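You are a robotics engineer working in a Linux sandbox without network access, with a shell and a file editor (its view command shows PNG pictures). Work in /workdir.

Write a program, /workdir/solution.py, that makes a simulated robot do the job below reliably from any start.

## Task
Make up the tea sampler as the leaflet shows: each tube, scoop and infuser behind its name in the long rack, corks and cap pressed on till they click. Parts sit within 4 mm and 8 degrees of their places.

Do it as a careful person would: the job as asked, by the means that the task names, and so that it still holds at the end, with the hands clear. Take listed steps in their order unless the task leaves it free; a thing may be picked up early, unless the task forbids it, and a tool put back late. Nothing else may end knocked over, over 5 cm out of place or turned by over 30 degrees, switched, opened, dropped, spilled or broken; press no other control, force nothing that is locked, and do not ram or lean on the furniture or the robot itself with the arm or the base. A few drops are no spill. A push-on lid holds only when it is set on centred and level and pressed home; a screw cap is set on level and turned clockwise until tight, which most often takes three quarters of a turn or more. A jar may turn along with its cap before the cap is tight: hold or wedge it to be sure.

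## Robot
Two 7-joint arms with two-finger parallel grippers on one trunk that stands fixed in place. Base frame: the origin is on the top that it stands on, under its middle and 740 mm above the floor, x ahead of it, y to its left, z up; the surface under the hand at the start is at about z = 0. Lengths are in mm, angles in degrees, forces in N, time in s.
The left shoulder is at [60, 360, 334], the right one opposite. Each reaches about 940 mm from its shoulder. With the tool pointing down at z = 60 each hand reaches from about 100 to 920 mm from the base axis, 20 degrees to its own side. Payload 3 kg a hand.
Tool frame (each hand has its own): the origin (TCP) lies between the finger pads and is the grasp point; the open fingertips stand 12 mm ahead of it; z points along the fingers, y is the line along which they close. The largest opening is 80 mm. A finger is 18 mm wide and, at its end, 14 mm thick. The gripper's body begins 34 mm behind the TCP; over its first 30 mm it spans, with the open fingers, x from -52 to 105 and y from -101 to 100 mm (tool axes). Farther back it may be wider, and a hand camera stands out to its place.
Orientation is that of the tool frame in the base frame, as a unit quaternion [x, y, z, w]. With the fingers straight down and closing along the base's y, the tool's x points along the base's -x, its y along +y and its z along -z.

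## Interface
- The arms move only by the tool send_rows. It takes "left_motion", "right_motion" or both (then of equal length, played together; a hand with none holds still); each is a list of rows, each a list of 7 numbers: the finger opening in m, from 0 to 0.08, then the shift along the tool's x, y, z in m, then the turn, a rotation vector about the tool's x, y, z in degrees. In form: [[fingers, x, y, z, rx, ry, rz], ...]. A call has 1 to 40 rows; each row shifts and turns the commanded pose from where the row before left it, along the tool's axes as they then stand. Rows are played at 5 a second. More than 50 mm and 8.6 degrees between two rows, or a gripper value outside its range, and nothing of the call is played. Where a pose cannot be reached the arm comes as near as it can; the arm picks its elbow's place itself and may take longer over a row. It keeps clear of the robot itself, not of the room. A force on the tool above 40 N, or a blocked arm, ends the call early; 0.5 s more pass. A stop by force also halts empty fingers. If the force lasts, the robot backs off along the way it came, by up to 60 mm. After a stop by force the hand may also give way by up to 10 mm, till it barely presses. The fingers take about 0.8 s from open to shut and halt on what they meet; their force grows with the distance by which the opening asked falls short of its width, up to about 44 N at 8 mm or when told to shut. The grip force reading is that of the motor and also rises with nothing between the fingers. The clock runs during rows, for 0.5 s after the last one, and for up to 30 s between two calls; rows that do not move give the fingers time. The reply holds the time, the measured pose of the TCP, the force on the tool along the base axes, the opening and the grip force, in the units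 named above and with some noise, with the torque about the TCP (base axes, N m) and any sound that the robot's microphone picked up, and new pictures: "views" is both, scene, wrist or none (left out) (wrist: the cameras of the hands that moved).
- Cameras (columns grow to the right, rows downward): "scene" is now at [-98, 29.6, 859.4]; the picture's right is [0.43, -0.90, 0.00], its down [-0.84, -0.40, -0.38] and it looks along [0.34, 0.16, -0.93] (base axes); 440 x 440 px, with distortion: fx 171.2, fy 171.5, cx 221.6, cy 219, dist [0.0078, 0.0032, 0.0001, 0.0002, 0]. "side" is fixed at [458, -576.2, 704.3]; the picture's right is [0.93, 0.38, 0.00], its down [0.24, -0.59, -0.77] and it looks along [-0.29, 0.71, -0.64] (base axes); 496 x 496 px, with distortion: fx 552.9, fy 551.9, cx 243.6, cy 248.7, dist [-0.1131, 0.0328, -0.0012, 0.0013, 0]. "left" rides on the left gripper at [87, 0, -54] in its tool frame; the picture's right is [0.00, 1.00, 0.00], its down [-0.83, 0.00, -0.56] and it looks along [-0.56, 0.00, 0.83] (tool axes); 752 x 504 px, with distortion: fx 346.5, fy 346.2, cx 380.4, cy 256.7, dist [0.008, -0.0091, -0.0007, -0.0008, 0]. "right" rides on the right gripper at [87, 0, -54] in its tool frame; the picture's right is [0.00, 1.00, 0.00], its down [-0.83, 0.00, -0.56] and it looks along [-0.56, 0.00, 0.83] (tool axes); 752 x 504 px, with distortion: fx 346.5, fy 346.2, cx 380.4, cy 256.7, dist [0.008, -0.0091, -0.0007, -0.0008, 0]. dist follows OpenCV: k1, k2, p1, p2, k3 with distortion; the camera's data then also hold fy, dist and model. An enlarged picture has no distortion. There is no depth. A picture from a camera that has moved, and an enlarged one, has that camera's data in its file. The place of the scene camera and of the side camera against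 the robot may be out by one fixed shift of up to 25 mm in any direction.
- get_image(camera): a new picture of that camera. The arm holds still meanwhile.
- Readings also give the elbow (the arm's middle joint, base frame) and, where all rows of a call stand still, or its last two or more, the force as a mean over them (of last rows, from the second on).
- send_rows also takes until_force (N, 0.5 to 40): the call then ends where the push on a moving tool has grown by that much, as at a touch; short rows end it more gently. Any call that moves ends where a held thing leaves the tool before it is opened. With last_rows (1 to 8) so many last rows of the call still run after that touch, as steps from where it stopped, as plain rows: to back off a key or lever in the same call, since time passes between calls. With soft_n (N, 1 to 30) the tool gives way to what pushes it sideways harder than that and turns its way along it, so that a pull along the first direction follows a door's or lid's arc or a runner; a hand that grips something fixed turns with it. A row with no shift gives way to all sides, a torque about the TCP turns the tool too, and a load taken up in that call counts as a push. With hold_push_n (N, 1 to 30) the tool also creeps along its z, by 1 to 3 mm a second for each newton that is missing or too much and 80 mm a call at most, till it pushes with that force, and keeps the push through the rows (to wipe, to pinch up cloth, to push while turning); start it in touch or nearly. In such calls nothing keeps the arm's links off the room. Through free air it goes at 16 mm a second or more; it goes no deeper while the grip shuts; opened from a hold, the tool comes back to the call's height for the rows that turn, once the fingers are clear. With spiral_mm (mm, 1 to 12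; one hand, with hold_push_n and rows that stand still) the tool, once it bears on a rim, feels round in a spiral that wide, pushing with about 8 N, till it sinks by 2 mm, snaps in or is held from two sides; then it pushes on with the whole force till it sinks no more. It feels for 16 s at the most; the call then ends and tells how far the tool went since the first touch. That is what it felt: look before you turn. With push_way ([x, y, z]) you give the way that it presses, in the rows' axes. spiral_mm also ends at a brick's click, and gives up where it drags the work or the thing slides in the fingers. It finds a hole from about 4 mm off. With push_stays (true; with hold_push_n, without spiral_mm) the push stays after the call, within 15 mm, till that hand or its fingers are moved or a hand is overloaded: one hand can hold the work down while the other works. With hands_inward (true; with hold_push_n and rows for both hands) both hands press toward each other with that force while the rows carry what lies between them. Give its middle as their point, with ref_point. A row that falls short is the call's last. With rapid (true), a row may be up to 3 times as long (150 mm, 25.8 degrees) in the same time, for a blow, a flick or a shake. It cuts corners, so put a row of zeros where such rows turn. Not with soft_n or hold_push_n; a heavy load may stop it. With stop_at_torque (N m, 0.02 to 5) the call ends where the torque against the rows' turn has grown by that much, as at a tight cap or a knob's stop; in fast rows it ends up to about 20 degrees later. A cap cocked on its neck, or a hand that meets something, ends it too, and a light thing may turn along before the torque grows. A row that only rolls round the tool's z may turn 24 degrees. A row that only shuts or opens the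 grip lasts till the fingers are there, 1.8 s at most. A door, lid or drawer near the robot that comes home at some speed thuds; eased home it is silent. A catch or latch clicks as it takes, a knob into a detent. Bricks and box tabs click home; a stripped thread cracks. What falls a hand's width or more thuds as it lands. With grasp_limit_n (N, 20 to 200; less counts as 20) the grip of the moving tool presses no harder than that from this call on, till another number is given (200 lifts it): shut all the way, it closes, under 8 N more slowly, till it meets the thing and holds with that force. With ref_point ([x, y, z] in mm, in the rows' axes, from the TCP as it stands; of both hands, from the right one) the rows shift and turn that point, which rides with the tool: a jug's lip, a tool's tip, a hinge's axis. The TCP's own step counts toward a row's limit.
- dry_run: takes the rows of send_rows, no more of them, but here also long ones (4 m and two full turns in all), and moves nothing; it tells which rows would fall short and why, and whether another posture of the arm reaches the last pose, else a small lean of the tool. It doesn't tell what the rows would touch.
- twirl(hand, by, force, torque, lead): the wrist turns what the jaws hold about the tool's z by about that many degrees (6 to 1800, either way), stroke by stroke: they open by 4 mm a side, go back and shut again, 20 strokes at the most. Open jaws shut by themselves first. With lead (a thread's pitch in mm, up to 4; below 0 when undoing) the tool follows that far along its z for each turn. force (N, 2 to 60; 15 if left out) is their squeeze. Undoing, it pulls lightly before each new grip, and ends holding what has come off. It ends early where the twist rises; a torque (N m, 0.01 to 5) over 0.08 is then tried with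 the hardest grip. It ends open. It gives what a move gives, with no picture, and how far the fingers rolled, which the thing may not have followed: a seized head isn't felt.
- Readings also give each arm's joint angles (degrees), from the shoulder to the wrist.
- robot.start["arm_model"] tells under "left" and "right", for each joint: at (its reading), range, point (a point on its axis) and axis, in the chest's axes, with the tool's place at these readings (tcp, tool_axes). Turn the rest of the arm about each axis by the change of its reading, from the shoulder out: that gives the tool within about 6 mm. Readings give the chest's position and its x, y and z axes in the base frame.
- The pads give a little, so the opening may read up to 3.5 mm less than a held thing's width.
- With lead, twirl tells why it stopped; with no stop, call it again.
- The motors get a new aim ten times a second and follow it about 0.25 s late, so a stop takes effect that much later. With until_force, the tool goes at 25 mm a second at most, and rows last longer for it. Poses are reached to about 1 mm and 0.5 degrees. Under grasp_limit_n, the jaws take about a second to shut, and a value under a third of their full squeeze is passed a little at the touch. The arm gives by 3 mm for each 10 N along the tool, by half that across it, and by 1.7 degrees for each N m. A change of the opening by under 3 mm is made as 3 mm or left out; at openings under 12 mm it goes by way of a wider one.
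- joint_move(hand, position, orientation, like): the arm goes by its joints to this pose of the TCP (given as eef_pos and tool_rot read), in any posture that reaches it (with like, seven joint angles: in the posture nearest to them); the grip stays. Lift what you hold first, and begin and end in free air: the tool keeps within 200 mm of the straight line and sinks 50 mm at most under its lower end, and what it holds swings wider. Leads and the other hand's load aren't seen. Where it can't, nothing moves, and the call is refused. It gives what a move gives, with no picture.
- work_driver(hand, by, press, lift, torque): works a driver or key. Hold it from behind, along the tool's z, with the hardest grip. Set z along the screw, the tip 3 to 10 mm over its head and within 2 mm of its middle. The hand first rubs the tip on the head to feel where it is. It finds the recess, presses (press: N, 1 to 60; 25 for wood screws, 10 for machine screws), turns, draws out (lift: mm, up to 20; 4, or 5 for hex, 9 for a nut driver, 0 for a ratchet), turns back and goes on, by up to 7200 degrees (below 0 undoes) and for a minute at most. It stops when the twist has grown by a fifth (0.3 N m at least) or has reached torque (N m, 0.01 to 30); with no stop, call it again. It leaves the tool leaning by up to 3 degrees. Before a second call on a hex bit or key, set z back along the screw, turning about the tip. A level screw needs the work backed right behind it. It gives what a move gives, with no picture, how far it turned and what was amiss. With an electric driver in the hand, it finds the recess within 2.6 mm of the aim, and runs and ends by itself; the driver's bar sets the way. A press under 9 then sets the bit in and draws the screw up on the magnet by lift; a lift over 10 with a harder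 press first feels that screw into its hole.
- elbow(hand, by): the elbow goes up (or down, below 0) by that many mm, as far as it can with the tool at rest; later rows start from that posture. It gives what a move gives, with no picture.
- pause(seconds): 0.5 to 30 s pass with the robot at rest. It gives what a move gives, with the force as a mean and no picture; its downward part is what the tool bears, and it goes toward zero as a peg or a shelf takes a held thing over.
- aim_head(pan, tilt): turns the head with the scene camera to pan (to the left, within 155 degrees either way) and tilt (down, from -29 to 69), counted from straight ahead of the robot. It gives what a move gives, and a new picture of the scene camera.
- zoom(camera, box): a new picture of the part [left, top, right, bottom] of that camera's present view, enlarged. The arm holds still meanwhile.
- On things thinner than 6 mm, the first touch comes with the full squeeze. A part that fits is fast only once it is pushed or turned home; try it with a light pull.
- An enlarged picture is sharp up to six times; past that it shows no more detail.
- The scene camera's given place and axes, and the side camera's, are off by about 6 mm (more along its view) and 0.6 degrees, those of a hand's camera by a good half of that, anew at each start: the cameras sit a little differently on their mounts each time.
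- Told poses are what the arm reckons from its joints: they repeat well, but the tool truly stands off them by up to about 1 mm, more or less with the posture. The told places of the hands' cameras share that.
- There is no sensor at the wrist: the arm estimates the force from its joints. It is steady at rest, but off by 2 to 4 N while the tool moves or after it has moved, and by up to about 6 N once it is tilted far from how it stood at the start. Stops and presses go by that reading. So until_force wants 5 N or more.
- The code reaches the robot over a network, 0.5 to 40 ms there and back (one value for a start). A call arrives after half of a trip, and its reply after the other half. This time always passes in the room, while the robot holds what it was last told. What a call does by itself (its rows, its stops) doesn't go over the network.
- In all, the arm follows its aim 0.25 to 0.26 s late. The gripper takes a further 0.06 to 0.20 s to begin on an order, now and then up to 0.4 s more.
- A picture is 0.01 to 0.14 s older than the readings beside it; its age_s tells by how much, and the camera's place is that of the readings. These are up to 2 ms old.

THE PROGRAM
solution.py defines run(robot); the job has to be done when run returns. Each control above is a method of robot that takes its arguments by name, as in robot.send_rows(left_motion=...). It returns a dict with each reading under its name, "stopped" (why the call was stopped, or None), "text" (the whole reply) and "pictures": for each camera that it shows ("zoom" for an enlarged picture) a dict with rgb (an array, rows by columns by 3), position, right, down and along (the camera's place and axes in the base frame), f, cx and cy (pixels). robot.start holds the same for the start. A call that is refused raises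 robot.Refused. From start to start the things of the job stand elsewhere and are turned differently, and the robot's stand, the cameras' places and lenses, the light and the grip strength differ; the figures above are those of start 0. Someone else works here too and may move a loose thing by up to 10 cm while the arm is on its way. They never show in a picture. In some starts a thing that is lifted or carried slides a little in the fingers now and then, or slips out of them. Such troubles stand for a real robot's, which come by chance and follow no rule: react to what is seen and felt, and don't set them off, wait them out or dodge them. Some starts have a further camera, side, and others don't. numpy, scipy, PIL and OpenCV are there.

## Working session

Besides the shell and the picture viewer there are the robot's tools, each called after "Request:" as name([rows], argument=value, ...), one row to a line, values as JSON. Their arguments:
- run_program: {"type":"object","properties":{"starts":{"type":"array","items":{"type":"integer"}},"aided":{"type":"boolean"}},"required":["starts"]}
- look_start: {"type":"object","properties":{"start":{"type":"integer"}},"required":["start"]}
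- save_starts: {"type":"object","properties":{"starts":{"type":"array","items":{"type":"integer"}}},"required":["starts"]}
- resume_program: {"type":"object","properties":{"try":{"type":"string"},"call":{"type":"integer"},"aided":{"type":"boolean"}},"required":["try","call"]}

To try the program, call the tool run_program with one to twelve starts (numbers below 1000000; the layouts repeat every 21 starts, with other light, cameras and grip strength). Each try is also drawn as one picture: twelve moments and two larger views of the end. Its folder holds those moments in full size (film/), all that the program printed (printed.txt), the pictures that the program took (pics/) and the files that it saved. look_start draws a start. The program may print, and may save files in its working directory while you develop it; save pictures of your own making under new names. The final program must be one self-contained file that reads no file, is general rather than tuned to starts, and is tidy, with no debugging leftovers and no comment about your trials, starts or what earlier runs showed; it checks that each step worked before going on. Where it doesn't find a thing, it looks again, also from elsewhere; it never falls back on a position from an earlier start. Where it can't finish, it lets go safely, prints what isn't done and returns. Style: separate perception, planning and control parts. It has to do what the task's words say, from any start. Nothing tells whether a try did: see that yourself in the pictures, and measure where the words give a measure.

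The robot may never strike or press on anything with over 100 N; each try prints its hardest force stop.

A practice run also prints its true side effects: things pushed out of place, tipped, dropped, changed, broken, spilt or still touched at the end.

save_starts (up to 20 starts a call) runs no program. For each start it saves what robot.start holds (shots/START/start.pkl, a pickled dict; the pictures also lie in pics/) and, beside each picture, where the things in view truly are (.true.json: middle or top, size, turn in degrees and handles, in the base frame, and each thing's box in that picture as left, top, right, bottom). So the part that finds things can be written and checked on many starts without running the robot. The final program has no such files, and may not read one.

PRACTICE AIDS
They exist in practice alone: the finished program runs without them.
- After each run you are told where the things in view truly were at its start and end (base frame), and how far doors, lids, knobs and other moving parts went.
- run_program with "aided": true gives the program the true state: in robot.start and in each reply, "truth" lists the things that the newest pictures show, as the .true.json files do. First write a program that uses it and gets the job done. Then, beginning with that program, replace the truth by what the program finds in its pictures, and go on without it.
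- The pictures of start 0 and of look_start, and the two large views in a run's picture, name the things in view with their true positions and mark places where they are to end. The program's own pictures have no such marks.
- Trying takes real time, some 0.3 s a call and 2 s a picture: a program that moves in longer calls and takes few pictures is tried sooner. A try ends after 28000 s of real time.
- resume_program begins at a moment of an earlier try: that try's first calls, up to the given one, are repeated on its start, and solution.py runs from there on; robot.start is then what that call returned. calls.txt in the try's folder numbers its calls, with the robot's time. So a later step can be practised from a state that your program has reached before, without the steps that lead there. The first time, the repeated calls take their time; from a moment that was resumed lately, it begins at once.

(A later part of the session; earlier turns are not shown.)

```bash
cd /workdir && cat dev/src/25_scene.py
```

```text
# ======================================================================== perception: what is known of the scene

@dataclass(eq=False)
class Kind:
    """A kind of part. Heights count from its foot."""
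    height: float
    radius: float
    opaque: float  # it hides what is behind it up to this height
    grip: float  # where the TCP takes it
    outline: callable
    image: str  # the picture's channel in which its outline stands out
    plug: float = 0.0  # how deep it goes into what it stoppers
    stuffs: tuple = ()  # what a stopper's head and plug are made of


TUBE = Kind(100.0, 13.0, BAND_HIGH, 90.0, band_outline, "white")
KINDS = {**{tea: TUBE for tea in TEAS},
         "scoop": Kind(108.0, 13.5, 108.0, 89.0, scoop_outline, "grey"),
         "infuser": Kind(100.0, 9.0, 100.0, 90.0, infuser_outline, "grey"),
         "cork": Kind(27.0, 13.5, 27.0, 24.0, stopper_outline(CORK_HEAD, CORK_PLUG, False), "yellow", 11.0,
                      ("stained wood", "bare cork")),
         "cap": Kind(26.0, 10.5, 26.0, 20.0, stopper_outline(CAP_HEAD, CAP_PLUG, True), "warmth", 9.0, ("rubber", "rubber"))}
ROBOT_BLOCKS = (
    [Block(np.array([60.0, y, 65]), (0, 0, 65), radius=62) for y in (-360, 360)]
    + [Block(np.array([60.0, y, 0]), (0, 0, 10), radius=78) for y in (-360, 360)]
    + [Block(np.array([-25.0, y, 20]), (40, 60, 40), radius=32) for y in (-360, 360)]
    + [Block(np.array([0.0, 0, 0]), (0, 0, 40), radius=52), Block(np.array([-15.0, 0, 85]), (82, 26, 10), radius=6),
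       Block(np.array([-60.0, 0, 475]), (12, 8, 385), turn_by([0, -8.5, 0]), 10),
       Block(np.array([-110.0, 0, 860]), (0, 0, 0), radius=90)])
# The robot keeps these balls (x, y, z, radius) about a hand out of a wide zone round the foot of each arm.
ZONES = {hand: [Can(np.array([65.5, 354.0 * side]), -50, 144, 87.5, coat) for side, coat in ((own, 12.5), (-own, 18))]
         for hand, own in zip(HANDS, (1, -1))}
ZONE_BALLS = np.array([(0.6, 43.8, -2, 12.6), (0.6, -43.8, -2, 12.6), (0, 79.3, -52, 20.5), (0, -79.3, -52, 20.5),
                       (91, 0, -70.4, 14.8), (-40, 0, -62, 15.8), (0, 63, -108.5, 32.8), (0, -63, -108.5, 32.8)])
BEHIND_MAST = Block(np.array([-560.0, 0, 500]), (500, 1, 800))  # no arm reaches round the back of the mast
TOP = Block(np.array([300.0, 0, -100]), (900, 1500, 100))
WALL = Block(np.array([880.0, 0, 0]), (200, 1500, 1500))
LOW_AIR = Block(np.array([300.0, 0, 0]), (900, 1500, 130))  # all that stands on the table, but for the leaflets
ANY_LEAFLET = Block(np.array([680.0, 0, 0]), (200, 1500, 270))


@dataclass(eq=False)
class Place:
    """Where a part is, or is to go: in or over a hole of the rack, in a stand, or on the table."""
    foot: np.ndarray
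    yaw: float = 0.0  # where the scoop's mouth faces, or where a lying part's top points
    hole: str = None
    depth: float = 0.0  # how far under a rim the foot is
    tilt: int = 0  # 90 if it lies, 180 if it stands on its head

    @property
    def lying(self):
        return self.tilt == 90

    @property
    def axes(self):
        return turn_z(self.yaw) @ turn_by([0, self.tilt, 0])

    def points_like(self, other):
        return self.axes[:, 2] @ other.axes[:, 2] > 0.9


def on_table(kind, spot, tilt=0, yaw=0.0):
    """The place of a part that rests on the table with its middle over this spot."""
    place = Place(None, yaw, tilt=tilt)
    place.foot = at_height(spot, kind.radius if place.lying else kind.height / 2) - kind.height / 2 * place.axes[:, 2]
    return place


@dataclass(eq=False)
class Part:
    name: str
    place: Place
    flaw: str = None  # what is amiss with it though it is in its place

    @property
    def kind(self):
        return KINDS[self.name]

    @property
    def middle(self):
        return self.place.foot + self.place.axes[:, 2] * self.kind.height / 2

    def body(self, height):
        foot, axes, radius = self.place.foot, self.place.axes, self.kind.radius + 0.5
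        if self.place.tilt:
            return Block(foot + axes[:, 2] * height / 2, (radius, radius, height / 2), axes)
        return Can(foot, foot[2], foot[2] + height, radius)


class Scene:
    def __init__(self):
        self.rack, self.ground, self.parts = None, None, []
        self.stands, self.leaflets = [], [ANY_LEAFLET]
        self.barred = []  # (hand, tcp, axes) that the robot would not go to

    def seat(self, hole, stopper=None):
        """The place in this hole of the rack or, for a stopper, on what stands in it."""
        rim, depth = (RACK_FLOOR + 100, KINDS[stopper].plug) if stopper else (RACK_TOP, RACK_TOP - RACK_FLOOR)
        foot = turn_z(self.rack[2]) @ [HOLES[hole][0], 0, 0] + at_height(self.rack, rim - depth)
        return Place(foot, self.rack[2] - 90, hole, depth)

    def at(self, hole, stopper=False):
        """The part that stands in this hole, or the stopper on it, or None."""
        return next((part for part in self.parts if part.place.hole == hole and bool(part.kind.plug) == stopper), None)

    def named(self, name):
        return [part for part in self.parts if part.name == name]

    def missing(self):
        """The names of the parts that are yet to be found."""
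        return [name for name in KINDS if len(self.named(name)) < (len(TEAS) if name == "cork" else 1)]

    def move_rack(self, pose):
        """Takes the rack, and what stands in it, to be at this pose."""
        turn = turn_z(pose[2] - self.rack[2])
        for part in self.parts:
            if part.place.hole:
                part.place.foot = turn @ (part.place.foot - at_height(self.rack, 0)) + at_height(pose, 0)
                part.place.yaw += pose[2] - self.rack[2]
        self.rack = np.array(pose)

    def furniture(self):
        centre, axes = at_height(self.rack, 0), turn_z(self.rack[2])
        return [TOP, WALL, Block(centre, (182, 24, RACK_TOP), axes), Block(centre, (188, 45, 6), axes),
                *self.stands, *self.leaflets]

    def solids(self, without=None):
        return self.furniture() + [part.body(part.kind.height) for part in self.parts if part is not without]

    def screens(self, without=None):
        return self.furniture()[1:] + ROBOT_BLOCKS + [part.body(part.kind.opaque) for part in self.parts if part is not without]

    def airspace(self):
        """What a travelling arm keeps clear of."""
        return [LOW_AIR, WALL, *self.leaflets]


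def locate(views, kind, place, screens, reach):
    """Where a part near `place` is in the views, and the share of its outline that shows there.

    `reach` is how many mm from `place` its edges are sought.
    """
    def placed(values):
        return replace(place, foot=values[:3], yaw=values[3])

    def outline(values, view):
        return seen_from(view, kind.outline, values[:3], placed(values).axes)

    guess = np.array([*place.foot, place.yaw])
    seen = {view: in_sight(view.position, outline(guess, view).points, screens) for view in views}
    views = [view for view in views if seen[view].any()]
    if not views:
        return place, 0.0
    reaches = np.maximum(np.array([reach, 0.9]) * views[-1].scale(place.foot + kind.grip * UP), [3.0, 2.0])
    fit = fit_outline(views, lambda values, view: outline(values, view).where(seen[view]), guess,
                      [4.0, 4.0, 0.7, 15.0 if place.lying else 1.0], np.geomspace(*reaches, 4), kind.image)
    return placed(fit.values), fit.support


def attitude(views, kind, place):
    """How a part is tilted and turned about its foot at `place`: a fit whose values are a rotation vector."""
    def outline(turn, view):
        return seen_from(view, kind.outline, place.foot, turn_by(turn) @ place.axes)

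    return max((fit_outline(views, outline, [0, 0, turn], [3, 3, 15], (12, 8, 5, 3, 2, 2), kind.image) for turn in (0, -20, 20)),
               key=lambda fit: fit.support)


def locate_rack(views, scene, hole, screens):
    """The rack's pose by the rims of this empty hole and those near it, and the share of them that shows there."""
    near = [name for name in HOLES if name == hole or not scene.at(name) and abs(HOLES[name][0] - HOLES[hole][0]) < 80]
    rims = Outline.join([holes_outline([hole], 40), holes_outline(near)])
    rims.points[:, 0] -= HOLES[hole][0]
    guess = np.array([*scene.seat(hole).foot[:2], 0.0, scene.rack[2]])

    def outline(values):
        return rims.placed(values[:3], turn_z(values[3]))

    seen = {view: in_sight(view.position, outline(guess).points, screens) for view in views}
    fit = fit_outline(views, lambda values, view: outline(values).where(seen[view]), guess, [3, 3, 0.7, 0.2], (7, 4, 2, 2))
    yaw = fit.values[3]
    return np.r_[fit.values[:2] - turn_z(yaw)[:2, 0] * HOLES[hole][0], yaw], fit.support


def read_stands(views, scene):
    """Enters the stands, their tubes and their tools into the scene."""
    stands = find_stands(views)
    places = [stand_places(*stand) for stand in stands]
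    scene.stands = [Block(at_height((feet[1] + feet[4]) / 2, 0), (57, 82, STAND_TOP), turn_z(pose[2]))
                    for (pose, _), feet in zip(stands, places)]
    teas = name_teas(views, [foot for feet in places for foot in feet[:4]])
    scene.parts = [Part(tea, Place(foot, depth=STAND_TOP - STAND_FLOOR)) for tea, foot in teas.items()]
    if len(stands) == 2:
        tools = [Place(feet[4], pose[2] + 180, depth=STAND_TOP - STAND_FLOOR)
                 for (pose, _), feet in zip(stands, places)]
        tools.sort(key=lambda place: tint_at(views, place.foot + 100 * UP, 6) @ [-1, 1])  # wood first, then steel
        scene.parts += [Part(name, place) for name, place in zip(("scoop", "infuser"), tools)]


def head_and_plug(kind, place, eye):
    """Where on a plan about a stopper at this place its head shows from the eye, and where its plug."""
    plan = np.pad(grid_of(0.75 * PATCH, 2.0), ((0, 0), (0, 0), (0, 1)), constant_values=PATCH_HEIGHT)
    heights = np.arange(0.75, kind.height + 1, 1.5)
    way = (eye - PATCH_HEIGHT * UP) / (eye[2] - PATCH_HEIGHT)
    rays = (plan[:, :, None] + (heights - PATCH_HEIGHT)[:, None] * way - place.foot) @ place.axes
    out, along = np.hypot(rays[..., 0], rays[..., 1]), rays[..., 2]
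    head = (heights * ((out < kind.radius) & (along > kind.plug) & (along < kind.height))).max(-1)
    plug = (heights * ((out < kind.radius - 3) & (along > 0) & (along < kind.plug + 1))).max(-1)
    return (head > plug).astype(np.float32), (plug > head).astype(np.float32)


def likenesses(views, kind, spot, screens):
    """For each way a stopper can rest, the place near the spot that fits the colours best, and how well (1 at most)."""
    places = [on_table(kind, (0, 0), *rest) for rest in [(0, 0), (180, 0)] + [(90, yaw) for yaw in range(0, 360, 20)]]
    grid, middle = grid_of(PATCH, 2.0), at_height(spot, PATCH_HEIGHT)
    fit, area = np.zeros((len(places),) + grid.shape[:2]), 1e-6
    for view in views:
        shades, shown = shades_around(view, spot)
        if shown[16:25, 16:25].all() and in_sight(view.position, middle[None] + 7 * UP, screens)[0]:
            signs = [resemblance(shades, stuff) * shown for stuff in kind.stuffs]
            masks = [head_and_plug(kind, place, view.position - at_height(spot, 0)) for place in places]
            weight = view.scale(middle) * (view.position[2] - PATCH_HEIGHT) / norm(view.position - middle)
            fit += weight * np.array([sum(cv2.filter2D(sign, -1, mask) for sign, mask in zip(signs, pair)) for pair in masks])
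            area += weight * np.sum(masks) / len(places)
    fit = np.where(norm(grid) < 13, fit / area, -1).reshape(len(places), -1)
    return [(on_table(kind, spot[:2] + grid.reshape(-1, 2)[row.argmax()], place.tilt, place.yaw), row.max())
            for place, row in zip(places, fit)]


def settle_stopper(views, kind, spot, screens, expected=None):
    """How a stopper near this spot rests on the table, and the share of its outline that shows so; 0 if there is none."""
    guesses = [(place, likeness + 0.12 * bool(expected and place.points_like(expected)))
               for place, likeness in likenesses(views, kind, spot, screens)]
    best = max(likeness for _, likeness in guesses)
    if best < 0.2:
        return guesses[0][0], 0.0
    found = [(*locate(views, kind, place, screens, 4.0), likeness) for place, likeness in guesses if likeness > best - 0.18]
    place, support, _ = max(found, key=lambda entry: entry[1] + entry[2])
    return on_table(kind, place.foot + kind.height / 2 * place.axes[:, 2], place.tilt, place.yaw), support


def read_stoppers(views, scene):
    """Enters the corks and the cap on the table into the scene, in place of those known before."""
    scene.parts = [part for part in scene.parts if part.place.hole or not part.kind.plug]

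    def room(spot):
        return least_distance(at_height(spot, 8)[None], scene.solids()[1:] + ROBOT_BLOCKS)

    for spot, mark in find_blobs(views):
        names = [name for name in ("cork", "cap") if name in scene.missing()]
        if names and room(spot) > 3:
            name, place, support = max(((name, *settle_stopper(views, KINDS[name], spot, scene.screens())) for name in names),
                                       key=lambda entry: entry[2])
            note("stopper", name, spot.round(), place.tilt, round(mark, 2), round(support, 2))
            if support > max(1.08 - mark, 0.55) and room(Part(name, place).middle) > 5:
                scene.parts.append(Part(name, place))
    scene.ground.update(views, scene.solids()[2:] + ROBOT_BLOCKS)
```

```bash
cd /workdir && cat dev/src/30_arm.py dev/src/35_route.py dev/src/40_reach.py
```

```text
# ======================================================================== planning: the arms

# The left arm is the mirror image of the right one. Joint angles are the robot's readings.
SHOULDER = np.array([60.0, -360.0, 334.0])
MIRROR = {"left": np.array([1.0, -1.0, 1.0]), "right": np.ones(3)}
UPPER_ARM, FOREARM, ELBOW_OFFSET, WRIST_OFFSET, WRIST_TO_TCP = 316.0, 384.0, 82.5, 88.0, 207.0
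LINKS = [(0, 0, 0), (0, 0, -1), (0, UPPER_ARM, 1), (ELBOW_OFFSET, 0, 1),
         (-ELBOW_OFFSET, FOREARM, -1), (0, 0, 1), (WRIST_OFFSET, 0, 1)]  # offset, length, quarter twists
JOINT_SIGN = np.array([1, 1, 1, -1, 1, -1, 1])
JOINT_ZERO = np.array([0, 0, 0, 0, 0, 180, 0])
JOINT_LOW = np.array([-164.0, -99, -164, 6, -164, -33, -209])
JOINT_HIGH = np.array([164.0, 99, 164, 174, 164, 179, 119])

# Balls (link, x, y, z, radius) that cover an arm; link 7 is the tool.
BALLS = np.array(
    [(0, 0, 0, -170, 56), (0, 0, 0, -130, 56), (0, 0, -20, -85, 56), (0, 0, -50, -45, 56), (0, 0, -74, 0, 66),
     (0, 0, -30, 0, 56), (1, 0, 0, 30, 56), (1, 0, 0, 74, 66), (1, 0, -45, 50, 56), (1, 0, -85, 20, 56),
     (1, 0, -130, 0, 56), (1, 0, -170, 0, 56), (2, 0, 0, -100, 56), (2, 15, 10, -65, 56), (2, 50, 35, -30, 55),
     (2, 82, 56, 0, 56), (2, 82, 20, 0, 56), (3, 0, 0, 20, 56), (3, 0, 0, 56, 56), (3, -45, 35, 35, 55),
     (3, -75, 70, 8, 56), (3, -82, 105, 0, 56), (4, 0, 0, -225, 56), (4, 0, 15, -195, 52), (4, 0, 55, -165, 38),
     (4, 0, 78, -130, 32), (4, 0, 88, -95, 32), (4, 0, 92, -60, 35), (4, 0, 82, 0, 50), (4, 0, 35, 0, 50),
     (5, 0, 0, 8, 50), (5, 45, 10, 3, 50), (5, 88, -10, 0, 46), (5, 88, 38, 0, 46), (6, 0, 0, 68, 46)]
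    + [(7, 0, y, z, 27) for y in (-80, -40, 0, 40, 80) for z in (-56, -88)]
    + [(7, 0, -70, -122, 24), (7, 0, 70, -122, 24), (7, -36, 0, -60, 26), (7, 90, 0, -58, 22), (7, 55, 0, -78, 14),
       (7, 0, -50, -20, 16), (7, 0, 50, -20, 16), (7, 0, -47, 3, 11), (7, 0, 47, 3, 11)], float)
BALL_LINK = BALLS[:, 0].astype(int)
ON_TOOL = BALL_LINK == 7
SELF_PAIRS = np.array([(i, j) for i, a in enumerate(BALL_LINK) for j, b in enumerate(BALL_LINK)
                       if (a <= 1 and b >= 4 and j > 23) or (a in (2, 3) and b == 7) or (a == 4 and b == 7)]).T


def link_frames(hand, joints):
    """Frames (..., 8, 4, 4) of the seven links and the tool."""
    q = np.radians(np.asarray(joints, float) * JOINT_SIGN + JOINT_ZERO)
    frame = np.broadcast_to(np.eye(4), q.shape[:-1] + (4, 4)).copy()
    frame[..., :3, 3] = SHOULDER
    frames = []
    for i, (offset, length, sa) in enumerate(LINKS):
        ca, c, s = 1 - abs(sa), np.cos(q[..., i]), np.sin(q[..., i])
        step = np.zeros_like(frame)
        step[..., 0, 0], step[..., 0, 1] = c, -s
        step[..., 1, 0], step[..., 1, 1] = s * ca, c * ca
        step[..., 2, 0], step[..., 2, 1] = s * sa, c * sa
        step[..., 1:3, 2] = -sa, ca
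        step[..., 3] = offset, -sa * length, ca * length, 1
        frame = frame @ step
        frames.append(frame)
    to_tool = np.diag([-1.0, -MIRROR[hand][1], 1.0, 1.0])
    to_tool[2, 3] = WRIST_TO_TCP
    frames = np.stack(frames + [frame @ to_tool], -3)
    frames[..., :3, :] *= MIRROR[hand][:, None]
    return frames


def tool_pose(hand, joints):
    frame = link_frames(hand, joints)[..., 7, :, :]
    return frame[..., :3, 3], frame[..., :3, :3]


def ball_centres(frames):
    own = frames[..., BALL_LINK, :3, :]
    return (own[..., :3] @ BALLS[:, 1:4, None])[..., 0] + own[..., 3]


def postures(hand, position, axes, step=4.0):
    """All postures within the joint ranges that give this tool pose, by steps of the last joint."""
    flip = MIRROR[hand]
    position, axes = position * flip, axes * flip[:, None] * flip
    q7 = np.radians(np.arange(JOINT_LOW[6] + 1, JOINT_HIGH[6], step))
    x6 = np.outer(-np.cos(q7), axes[:, 0]) + np.outer(np.sin(q7), axes[:, 1])
    z6 = np.cross(axes[:, 2], x6)
    span = SHOULDER - (position - WRIST_TO_TCP * axes[:, 2] - WRIST_OFFSET * x6)
    d = norm(span)
    back = span / d[:, None]
    upper, fore = np.hypot(UPPER_ARM, ELBOW_OFFSET), np.hypot(FOREARM, ELBOW_OFFSET)
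    e1 = z6 - dot(back, z6)[:, None] * back
    with np.errstate(invalid="ignore", divide="ignore"):
        at_shoulder = np.arccos((d * d + upper ** 2 - fore ** 2) / (2 * d * upper)) + np.arctan(ELBOW_OFFSET / UPPER_ARM)
        at_wrist = np.arccos((d * d + fore ** 2 - upper ** 2) / (2 * d * fore)) + np.arctan(ELBOW_OFFSET / FOREARM)
        swivel = np.arccos(-dot(back, z6) / np.tan(at_wrist) / norm(e1))[:, None]
        e1 = e1 / norm(e1)[:, None]
    a, b = at_shoulder[:, None], at_wrist[:, None]
    found = []
    for side in (1, -1):
        out = np.cos(swivel) * e1 + side * np.sin(swivel) * np.cross(back, e1)
        z5 = -np.cos(b) * back - np.sin(b) * out
        z3, x3 = -np.cos(a) * back + np.sin(a) * out, -np.sin(a) * back - np.cos(a) * out
        z4, x5 = np.cross(x3, z3), np.cross(z5, z6)
        q5 = np.arctan2(-dot(x5, z4), dot(x5, np.cross(z5, z4)))
        q6 = (1.5 * np.pi - np.arctan2(dot(x6, z5), dot(x6, x5))) % (2 * np.pi) - np.pi / 2
        for facing in (1, -1):
            q1 = np.arctan2(facing * z3[:, 1], facing * z3[:, 0])
            q2 = facing * np.arccos(np.clip(z3[:, 2], -1, 1))
            z2 = np.stack([-np.sin(q1), np.cos(q1), 0 * q1], -1)
            q3 = np.arctan2(dot(x3, z2), dot(x3, np.cross(z2, z3)))
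            found.append(np.stack([q1, q2, q3, at_shoulder + at_wrist, q5, q6, q7], -1))
    found = np.degrees(np.concatenate(found))
    return found[joint_margin(found) >= 0]


def joint_margin(joints):
    return np.minimum(joints - JOINT_LOW, JOINT_HIGH - joints).min(-1)


def jacobian(hand, frames):
    """Tool speed (m, rad) for each radian of a joint."""
    axis = frames[..., :7, :3, 2] * (JOINT_SIGN * MIRROR[hand][1])[:, None]
    lever = (frames[..., 7:, :3, 3] - frames[..., :7, :3, 3]) / 1000
    return np.concatenate([np.cross(axis, lever), axis], -1).swapaxes(-1, -2)


def least_step(jac, error):
    gram = jac @ jac.swapaxes(-1, -2) + 1e-5 * np.eye(jac.shape[-2])
    return np.degrees(jac.swapaxes(-1, -2) @ np.linalg.solve(gram, error[..., None]))[..., 0]


def follow(hand, joints, position, axes, step=20.0):
    """Postures (steps, n, 7) along a straight line to a pose, as the robot picks them when it plays rows."""
    joints = np.atleast_2d(joints).astype(float)
    start, start_axes = tool_pose(hand, joints[0])
    turn = turn_of(axes @ start_axes.T)
    count = int(max(norm(position - start) / step, norm(turn) / 6)) + 1
    path = []
    for t in np.linspace(0, 1, count + 1)[1:]:
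        aim, aim_axes = start + t * (position - start), turn_by(t * turn) @ start_axes
        for _ in range(2):
            frames = link_frames(hand, joints)
            twist = np.cross(frames[:, 7, :3, :3].swapaxes(1, 2), aim_axes.T).sum(1) / 2
            error = np.concatenate([(aim - frames[:, 7, :3, 3]) / 1000, twist], -1)
            joints = joints + least_step(jacobian(hand, frames), error)
        path.append(joints)


# ======================================================================== planning: postures and routes

@dataclass
class Load:
    """What a hand carries: balls (x, y, z, radius) and its upward axis in the tool frame, and the tilt it bears."""
    balls: np.ndarray
    axis: np.ndarray
    tilt: float


class Space:
    """The room as one arm meets it."""
    WRIST_SLACK = 22.0  # the balls of forearm and hand overlap before the real links touch

    def __init__(self, hand, other_joints, blocks, load=None):
        self.hand, self.load = hand, load
        self.blocks = blocks
        self.other = ball_centres(link_frames(other_hand(hand), other_joints))

    def clearance(self, joints, hand_too=True):
        """Least gap of each posture to the robot itself and the room; `hand_too` tests the hand against the room."""
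        joints = np.atleast_2d(joints)
        frames = link_frames(self.hand, joints)
        centres, radius = ball_centres(frames), BALLS[:, 4]
        i, j = SELF_PAIRS
        slack = self.WRIST_SLACK * (BALL_LINK[i] == 4)
        gap = (norm(centres[:, i] - centres[:, j]) - radius[i] - radius[j] + slack).min(1)
        moving = BALL_LINK >= 2
        centres, radius, on_tool = centres[:, moving], radius[moving], ON_TOOL[moving]
        if self.load and hand_too:
            carried = self.load.balls[:, :3] @ frames[:, 7, :3, :3].swapaxes(1, 2) + frames[:, 7:, :3, 3]
            centres, radius = np.concatenate([centres, carried], 1), np.r_[radius, self.load.balls[:, 3]]
        squares = dot(centres, centres)[..., None] + dot(self.other, self.other) - 2 * centres @ self.other.T
        gap = np.minimum(gap, (np.sqrt(np.maximum(squares, 0)) - radius[:, None] - BALLS[:, 4]).min((1, 2)) - 8)
        if not hand_too:
            centres, radius = centres[:, ~on_tool], radius[~on_tool]
        for block in [*ROBOT_BLOCKS, *ZONES[self.hand], BEHIND_MAST, *self.blocks]:
            gap = np.minimum(gap, (block.distance(centres) - radius).min(1))
        return gap

    def comfort(self, path, hand_too=True):
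        """For paths (steps, n, 7): 1 far from joint stops, singular postures and obstacles, 0 or less if unusable."""
        flat = path.reshape(-1, 7)
        jac = jacobian(self.hand, link_frames(self.hand, flat)) * np.array([1, 1, 1, 0.3, 0.3, 0.3])[:, None]
        agility = np.sqrt(np.maximum(np.linalg.eigvalsh(jac @ jac.swapaxes(1, 2))[:, 0], 0))
        marks = np.minimum.reduce([(joint_margin(flat) - 1) / 14, (agility - 0.012) / 0.05,
                                   (self.clearance(flat, hand_too) - 5) / 35])
        return np.minimum(marks, 1).reshape(path.shape[:-1]).min(0)

    def tilt(self, joints):
        return np.degrees(np.arccos(np.clip((tool_pose(self.hand, joints)[1] @ self.load.axis)[..., 2], -1, 1)))

    def levelled(self, joints):
        """The nearest posture that holds the load upright."""
        for _ in range(6):
            frames = link_frames(self.hand, joints)
            twist = np.cross(frames[7, :3, :3] @ self.load.axis, UP)
            joints = joints + least_step(jacobian(self.hand, frames)[3:5], twist[:2])
            joints = np.clip(joints, JOINT_LOW + 3, JOINT_HIGH - 3)
        return joints

    def leg(self, a, b, need, depth=3):
        """Postures that lead from a to b by straight joint moves, or None. `need(joints)` is the gap to keep."""
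        line = np.linspace(a, b, int(np.abs(b - a).max() / 2.5) + 3)
        frames = link_frames(self.hand, line)
        tcp, elbow = frames[:, 7, :3, 3], frames[:, 3, :3, 3]
        tipped = self.load and self.tilt(line).max() > self.load.tilt
        swings = (norm(tcp - np.linspace(tcp[0], tcp[-1], len(tcp))).max() > 130
                  or tcp[:, 2].min() < min(tcp[0, 2], tcp[-1, 2]) - 35
                  or elbow[0, 2] - elbow[-1, 2] > 50)  # the robot would choose a posture with a higher elbow
        if not tipped and not swings:
            return [b] if (self.clearance(line) >= need(line)).all() else None
        if depth == 0:
            return None
        middle = self.levelled((a + b) / 2) if tipped else (a + b) / 2
        first = self.leg(a, middle, need, depth - 1)
        second = first and self.leg(middle, b, need, depth - 1)
        return second and first + second

    def route(self, start, goal, rng, detour=False, gap=25.0):
        """Postures that lead from start to goal with a gap to everything, or None. A `detour` is not the direct way."""
        ends = np.array([start, goal])
        end_gaps = self.clearance(ends) - 3

        def need(line):
            away = np.abs(line[:, None] - ends).max(-1)
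            return np.minimum((end_gaps + 0.5 * np.maximum(away - 6, 0)).min(1), gap)

        found = None if detour else self.leg(start, goal, need)
        for count in (150, 600, 1500):
            found = found or self.search(np.concatenate([ends, self.stopovers(ends, count, gap, rng)]), need)
        return found

    def stopovers(self, ends, count, gap, rng):
        """Free postures scattered around the line between two postures, and close around each."""
        t = np.clip(rng.uniform(-0.3, 1.3, (3 * count, 1)), 0, 1)
        spread = rng.uniform(5, 25 + count / 15, (3 * count, 1))
        joints = ends[0] + t * (ends[1] - ends[0]) + spread * rng.normal(size=(3 * count, 7))
        joints = np.clip(joints, JOINT_LOW + 4, JOINT_HIGH - 4)
        if self.load:
            joints = np.array([self.levelled(q) for q in joints])
            joints = joints[self.tilt(joints) < self.load.tilt / 2]
        return joints[self.clearance(joints) > gap + 5][:count]

    def search(self, nodes, need):
        """Shortest route from node 0 to node 1; legs are only tested once a candidate route uses them."""
        length = norm((nodes[:, None] - nodes) * [1.2, 1.2, 1, 1, 0.6, 0.6, 0.3])
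        cost, legs = 20 + length * (1 + length / 200), {(0, 1): None}
        for _ in range(120):
            total, before = dijkstra(cost, indices=0, return_predecessors=True)
            if total[1] > 1e5:
                return None
            chain = [1]
            while chain[0] != 0:
                chain.insert(0, before[chain[0]])
            steps = list(zip(chain, chain[1:]))
            for a, b in steps:
                if (a, b) not in legs:
                    legs[a, b] = self.leg(nodes[a], nodes[b], need)
                if legs[a, b] is None:
                    cost[a, b] = cost[b, a] = 1e6
            if all(legs[step] for step in steps):
                return [q for step in steps for q in legs[step]]
        return None


def other_hand(hand):
    return HANDS[hand == HANDS[0]]


def joint_distance(a, b):
    return norm((a - b) * [1.2, 1.2, 1, 1, 0.7, 0.7, 0.4])


def vantages(space, start, target, distance, slant, yaw):
    """Postures whose camera looks at the target from about that far, `slant` off the vertical, facing about `yaw`."""
    found = []
    for swing in (0, -25, 25, -50, 50, -80, 80, -120, 120, 180):
        for further in (0, 60):
            axes = tool_axes(yaw + swing, slant - CAMERA_SLANT)
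            position = target - axes @ (CAMERA_AXES[:, 2] * (distance + further) + CAMERA_PLACE)
            options = postures(space.hand, position, axes, step=8.0)
            if len(options):
                comfort = space.comfort(options[None])
                marks = np.minimum(comfort, 0.7) - joint_distance(options, start) / 500 - abs(swing) / 100 - further / 200
                best = np.argmax(np.where(comfort > 0.3, marks, -np.inf))
                if comfort[best] > 0.3:
                    found.append((marks[best], options[best]))
    return [joints for _, joints in sorted(found, key=lambda pair: -pair[0])]
```

```bash
cd /workdir && cat dev/src/45_plan.py
```

```text
# ======================================================================== planning: carrying a part

PARK = np.array([0.0, -45, 0, 80, 0, 70, 0])  # upright, out of the other arm's way
TRAVEL_HEIGHT = 150.0  # of the lowest point of a hand and its load
LOOK_HEIGHTS = (50.0, 28.0, 10.0)  # from how far over its goal a hand may take its last look
LEANS = (0, 15, -15, 30, -30, 10, -10, 20, -20, 25, -25, 5, -5, 35, -35, 40, -40, 45, -45, 50, -50, 55, -55, 60, -60)
RIGHTING_LEANS = (60, 75, 90, -75, 50, 70, 80, 45, 55, 65, 85, 40, -70, -80, -90, 100, -100, 110, -110)
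FLIPPING_LEANS, SHORT_OF_LEVEL = (135, -160, 130, -155), 22.0  # a stopper on its head is laid down; it falls the last bit
TIP_HOLDS = ((0, 0), (4, 3), (8, -3), (4, 9))  # mm back and up: a stopper in a tight spot is taken with the very fingertips
WAYS_UP = ((0, 0), (9, 0), (0, 50), (18, 0), (9, 90), (27, 0))  # tilt and shift away from the near shoulder
GOOD, WEAK = 0.5, 0.15  # a mark that needs no bettering, and that of a last resort


class Hold:
    """How a hand holds a part that it takes at `place`.

    The lean counts from the vertical or, if the hand is `righting` a toppled part by a quarter turn, from the part's axis.
    """

    def __init__(self, hand, kind, place, lean, righting=False, tip=(0, 0)):
        self.hand, self.kind, self.lean, self.righting, self.tip = hand, kind, lean, righting, tip
        self.key = hand, lean, righting, tip
        self.askew, self.flipping = place.tilt > 0 and not righting, place.tilt == 180 and righting
        self.opening = 2 * kind.radius + 11 + 8 * self.askew
        self.fingers = np.concatenate(finger_parts(self.opening))
        self.up = tool_axes(0, lean)[2]
        self.grip = 0.6 * kind.height if self.askew else kind.grip - 12 - (finger_parts(0)[0] @ self.up).min()
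        upward = self.axes(place, self.turns(place).flat[0])[2]
        lowest = (place.foot + self.grip * place.axes[:, 2])[2] + (self.fingers @ upward).min()
        self.shift = max(3.5 - lowest, 0) * upward  # of the TCP off the part's axis, to keep the fingers off the table
        self.shift += np.array([-tip[0] * np.sign(lean), 0, tip[1]]) @ tool_axes(0, lean)

    def turns(self, place):
        """The turns against the part with which the hand may stand at this place, in groups of near ones."""
        if place.lying and self.righting:
            return np.array([[180.0 * (self.lean < 0)]])
        if self.kind is KINDS["scoop"]:
            return np.array([[turn] for turn in np.arange(-180, 180, 7.5) if self.firmness(turn) > 0])
        return np.arange(-180.0, 180, 15)[:, None] + [0, 3, -3, 6, -6]

    def firmness(self, turn):
        """A mark for the grip, which is weak on a stopper's very edge, or with a pad on the scoop's cut-away side."""
        if self.kind is KINDS["scoop"]:
            return np.interp(abs(np.cos(np.radians(turn))), [0.2, 0.4, 0.5], [0, WEAK, 1])
        return WEAK if self.tip is TIP_HOLDS[-1] else 1.0

    def axes(self, place, turn):
        tilt = place.tilt * self.righting + SHORT_OF_LEVEL * (self.flipping and place.lying)
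        return replace(place, tilt=tilt).axes @ tool_axes(turn, self.lean)

    def tcp(self, place, axes):
        return place.foot + self.grip * place.axes[:, 2] + axes @ self.shift

    def pose(self, place, turn):
        axes = self.axes(place, turn)
        return self.tcp(place, axes), axes

    def fits(self, width):
        """Whether shut fingers this far apart have the part as they should."""
        slack = 8.0 if self.askew else 2.0
        return -slack - 3 < width - 2 * self.kind.radius < slack

    def skew(self, turn):
        """How far the part's foot stands off along the tool's y: a pad on its cut-away side holds the scoop aslant."""
        return 4.5 * np.sin(np.radians(turn)) ** 3 * (self.kind is KINDS["scoop"])

    def body(self, tcp, axes):
        """The held part as a block, with the tool at this pose."""
        middle = (self.kind.height / 2 - self.grip) * self.up - self.shift
        return Block(tcp + axes @ middle, (3, 3, self.kind.height / 2 - self.kind.radius + 5),
                     axes @ tool_axes(0, self.lean).T, self.kind.radius - 2)

    def load(self):
        kind = self.kind
        centres = (np.linspace(kind.radius, kind.height - kind.radius, 4) - self.grip)[:, None] * self.up - self.shift
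        return Load(np.c_[centres, np.full(4, kind.radius)], self.up, 20.0 if kind is TUBE else 180.0)


@dataclass
class Stance:
    """How a hand stands at a place, and the posture over it where its travel ends."""
    turn: float
    hover: np.ndarray
    look: float  # from this height it takes its last look and comes straight down
    sight: float  # how much that look shows
    mark: float


@dataclass
class Carry:
    """One hand's way to take a part to `target`."""
    hold: Hold
    target: Place
    pick: Stance
    put: Stance
    merit: float

    @property
    def mark(self):
        return min(self.pick.mark, self.put.mark)


class Planner:
    """Plans how one part gets from where it is to another place, the arms being at `joints`."""

    def __init__(self, scene, part, joints):
        self.scene, self.part, self.joints = scene, part, joints
        self.solids, self.screens = scene.solids(part), scene.screens(part)
        self.known = {}

    def room(self, hold, tcp, axes):
        """For each of these poses 1 if the hand has ample room there, 0 or less if it has none."""
        near = [block for block in self.solids + ROBOT_BLOCKS if block.distance(tcp[0] + 40 * UP) < 160]
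        fingers, body = (points @ axes.swapaxes(1, 2) + tcp[:, None] for points in (hold.fingers, HAND_BODY))
        close = [block for block in near if block.distance(tcp[0]) < 80] + [TOP]
        balls = ZONE_BALLS[:, :3] @ axes.swapaxes(1, 2) + tcp[:, None]
        marks = [np.ones(len(tcp)), (least_distance(fingers, close) - 1.5) / 3.5,
                 np.interp(least_distance(body, near + [TOP, self.scene.ground]), [-15, -2, 3, 7], [-4, 0, 0.1, 1]),
                 *(((zone.distance(balls) - ZONE_BALLS[:, 3]).min(1) + 1) / 9 for zone in ZONES[hold.hand])]
        marks += [(norm(turn_of(axes @ its_axes.T)) + norm((tcp - its_tcp)[:, :2]) - 10) / 30
                  for hand, its_tcp, its_axes in self.scene.barred if hand == hold.hand]
        return np.min(marks, 0)

    def sight(self, hold, place, tcp, axes, loaded, look):
        """How much the camera sees, from `look` mm higher, of what the hand is making for."""
        kind, screens = self.part.kind, self.screens
        eye = tcp + look * UP + axes @ CAMERA_PLACE
        if loaded and not place.hole:
            return 1.0
        if loaded:
            host = self.scene.at(place.hole) if kind.plug else None
            screens = self.scene.screens(host or self.part) + [hold.body(tcp + look * UP, axes)]
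            kind, place = (host.kind, host.place) if host else (None, place)
        if kind is TUBE and norm((eye - place.foot)[:2]) < 35:
            return 0.0
        outline = (kind.outline((eye - place.foot) @ place.axes) if kind
                   else Outline.circle(place.depth * UP, HOLES[place.hole][1]))
        if not outline.lighter.any():
            return 0.0
        points = outline.placed(place.foot, place.axes).points[::2]
        local = (points - eye) @ axes @ CAMERA_AXES
        screens = [block for block in screens if block.distance((eye + points[0]) / 2) < 150]
        return np.mean((np.abs(local[:, :2]) < [1.0, 0.66] * local[:, 2:]).all(1) & in_sight(eye, points, screens + [TOP]))

    def stances(self, hold, place, loaded):
        """The usable stances at this place, for taking the part or, if `loaded`, for bringing it."""
        key = hold.key, place, loaded
            self.known[key] = [stance for turns in hold.turns(place) for stance in self.stances_near(hold, place, loaded, turns)]

    def stances_near(self, hold, place, loaded, turns):
        """The stances with the roomiest of these turns."""
        all_axes = np.array([hold.axes(place, turn) for turn in turns])
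        tcps = hold.tcp(place, all_axes)
        rooms = self.room(hold, tcps[:1], all_axes[:1])
        if rooms[0] < -3 or not len(postures(hold.hand, tcps[0], all_axes[0])):
            return []
        if rooms[0] < 1:
            rooms = self.room(hold, tcps, all_axes)
        turn, tcp, axes, room = (values[rooms.argmax()] for values in (turns, tcps, all_axes, rooms))
        space = Space(hold.hand, PARK, self.solids)
        low = postures(hold.hand, tcp, axes) if room > 0 else []
        comfort = space.comfort(low[None], hand_too=False) if len(low) else np.zeros(0)
        low = [low[i] for i in np.argsort(-comfort)[:24] if comfort[i] > 0]
        if not low:
            return []
        looks = np.array(LOOK_HEIGHTS) + place.depth if loaded else np.array(LOOK_HEIGHTS[:1])
        for look in looks:
            sight = self.sight(hold, place, tcp, axes, loaded, look)
            if sight > 0.4:
                break
        near = follow(hold.hand, low, tcp + look * UP, axes, step=40.0)
        marks = np.minimum(space.comfort(np.concatenate([[low], near]), hand_too=False), min(room, 0.2 + 0.8 * sight, hold.firmness(turn)))
        found = []
        for top, top_axes, leeway in self.ways_up(hold, tcp + look * UP, axes):
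            path = follow(hold.hand, near[-1], top, top_axes, step=40.0)
            risen = np.minimum(space.comfort(path, hand_too=False), np.minimum(marks, leeway))
            found += [Stance(turn, hover, look, sight, mark) for hover, mark in zip(path[-1], risen) if mark > 0]
            if risen.max() >= min(marks.max(), GOOD):
                break
        return found

    def ways_up(self, hold, tcp, axes):
        """Hover poses over this pose, each with a mark for the way there: straight up, or off the near shoulder."""
        balls = hold.load().balls
        away = at_height(tcp - WRIST_TO_TCP * axes[:, 2] - SHOULDER * [1, -np.sign(tcp[1]), 1], 0)
        away /= norm(away)
        for tilt, shift in WAYS_UP:
            if tilt > hold.load().tilt:
                continue
            turn = tilt * np.cross(UP, away)
            upward = (turn_by(turn) @ axes)[2]
            lowest = tcp[2] + min((np.r_[HAND_BODY, hold.fingers] @ upward).min(), (balls[:, :3] @ upward - balls[:, 3]).min())
            shares = np.array([0.15, 0.3, 0.5, 0.75, 1.0])
            tcps = tcp + shares[:, None] * (max(TRAVEL_HEIGHT - lowest, 0) * UP + shift * away)
            all_axes = turn_by(shares[:, None] * turn) @ axes
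            leeway = 1.0
            if tilt or shift:
                carried = least_distance(balls[:, :3] @ all_axes.swapaxes(1, 2) + tcps[:, None], self.solids + ROBOT_BLOCKS)
                leeway = min(self.room(hold, tcps, all_axes).min(), (carried.min() - hold.kind.radius - 3) / 5, 0.6)
            if leeway > 0:
                yield tcps[-1], all_axes[-1], leeway

    def carry(self, hold, origin, target, floor):
        """The best carry with this hold and a mark over `floor`, or None."""
        ends = {(origin, False): [], (target, True): []}
        for end in sorted(ends, key=lambda end: (hold.key, *end) not in self.known):
            ends[end] = [stance for stance in self.stances(hold, *end) if stance.mark > floor]
            if not ends[end]:
                return None
        picks, puts = ends.values()
        (mark_a, turn_a, hover_a), (mark_b, turn_b, hover_b) = (
            [np.array([getattr(stance, name) for stance in stances]) for name in ("mark", "turn", "hover")]
            for stances in (picks, puts))
        merit = (np.minimum(np.minimum(mark_a[:, None], mark_b), 0.7) + 0.1 * (mark_a[:, None] + mark_b)
                 - joint_distance(hover_a[:, None], hover_b) / 1500 - abs(hold.lean) / 300 - hold.tip[0] / 60
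                 - joint_distance(hover_a, self.joints[hold.hand])[:, None] / 2000)
        if self.part.name == "scoop" or hold.askew:
            twist = np.abs(turn_a[:, None] - turn_b)
            merit = np.where(twist > 3, -np.inf, merit - twist / 30)
        a, b = np.unravel_index(merit.argmax(), merit.shape)
        return Carry(hold, target, picks[a], puts[b], merit[a, b]) if np.isfinite(merit[a, b]) else None

    def direct(self, origin, target, floor=0.0):
        """The best carry by either hand with a mark over `floor`, or None."""
        best, turn = None, origin.tilt - target.tilt
        for holds in self.holds(origin, turn > 0, not target.hole) if turn < 180 else []:
            if max(best.mark if best else 0, floor) >= min(GOOD, holds[0].firmness(0)):
                break
            for carry in filter(None, (self.carry(hold, origin, target, floor) for hold in holds)):
                if not best or carry.merit > best.merit:
                    best = carry
        return best

    def holds(self, place, righting, tips_too):
        """Pairs of holds, one for each hand, the plainest first."""
        for tip in TIP_HOLDS if tips_too and self.part.kind.plug and not place.tilt else TIP_HOLDS[:1]:
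            for lean in (RIGHTING_LEANS if place.lying else FLIPPING_LEANS) if righting else LEANS:
                yield [Hold(hand, self.part.kind, place, lean, righting, tip) for hand in HANDS]

    def ease(self):
        """The mark, up to GOOD, of the best way to take the part where it is."""
        best = 0.0
        for holds in self.holds(self.part.place, False, True):
            if best >= min(GOOD, holds[0].firmness(0)):
                break
            best = max([best] + [stance.mark for hold in holds for stance in self.stances(hold, self.part.place, False)])
        return min(best, GOOD)

    def stopovers(self, target):
        """Places where the part can be set down to be taken anew, those that both hands reach best first."""
        scene, part = self.scene, self.part
        if part.kind is TUBE:
            places = [scene.seat(hole) for hole in TEAS if hole != target.hole and not scene.at(hole)]
            return sorted(places, key=lambda place: abs(place.foot[1]))[:4]
        if part.kind.plug:
            spots = free_spots(scene, self.solids)[:3]
            if part.place.tilt:
                return [on_table(part.kind, spot, 90, yaw) for spot in spots for yaw in (0, 90, 180, 270)]
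            return [Place(spot) for spot in spots]
        return [replace(part.place, yaw=part.place.yaw + turn) for turn in range(30, 360, 30)]

    def plan(self, target):
        """The carry that takes the part to the target or, if that is much easier, to a stopover; or None."""
        best = self.direct(self.part.place, target)
        to_beat = best.mark + 0.15 if best else 0.0
        for stopover in self.stopovers(target):
            if to_beat >= GOOD:
                break
            second = self.direct(stopover, target, to_beat)
            first = second and self.direct(self.part.place, stopover, to_beat)
            if first:
                best, to_beat = first, min(first.mark, second.mark) + 0.1
        if self.part.place.tilt == 180:
            for spot in free_spots(self.scene, self.solids)[:3]:
                best = best or self.direct(self.part.place, on_table(self.part.kind, spot, 180))
        return best


def free_spots(scene, solids):
    """Spots on the bare table before the robot, well apart, those with most room around them first."""
    grid = grid_of(np.array([[180.0, -260], [480, 260]]), 10.0)
    spots = np.concatenate([grid, np.full(grid.shape[:2] + (1,), 30.0)], -1)
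    room = np.min([block.distance(spots) for block in solids if block is not TOP] + [scene.ground.distance(spots) + 15], 0)
    score = np.where(room > 40, np.minimum(room, 110) - np.abs(grid[..., 1]) / 10, 0)
    return [at_height(grid[cell], 0) for cell in peaks(score, grid, 0, 50)]


def candidates(scene, name, hole):
    """The parts of this name that may go to the hole; of corks first the one that leaves all with short ways."""
    parts = [part for part in scene.named(name) if not (part.kind.plug and part.place.hole)]
    if len(parts) < 2:
        return parts
    holes = [tea for tea in TEAS if not scene.at(tea, stopper=True)]
    cost = np.array([[norm(part.middle - scene.seat(other).foot) ** 2 for other in holes] for part in parts])
    allotted = {parts[i]: holes[j] for i, j in zip(*linear_sum_assignment(cost))}
    return sorted(parts, key=lambda part: (allotted.get(part) != hole, norm(part.middle - scene.seat(hole).foot)))


def early_carry(scene, stopper, joints):
    """The carry that brings a stopper into the open, if the filled rack would make it harder to take; else None."""
    filled = copy.copy(scene)
    filled.parts = [Part(part.name, scene.seat(part.name)) if part.kind is TUBE or (stopper.name == "cap" and not part.kind.plug)
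                    else part for part in scene.parts]
    late = Planner(filled, stopper, joints).ease()
    if late >= GOOD:
        return None
    planner = Planner(scene, stopper, joints)
    return next(filter(None, (planner.direct(stopper.place, place, late + 0.05) for place in planner.stopovers(None))), None)
```

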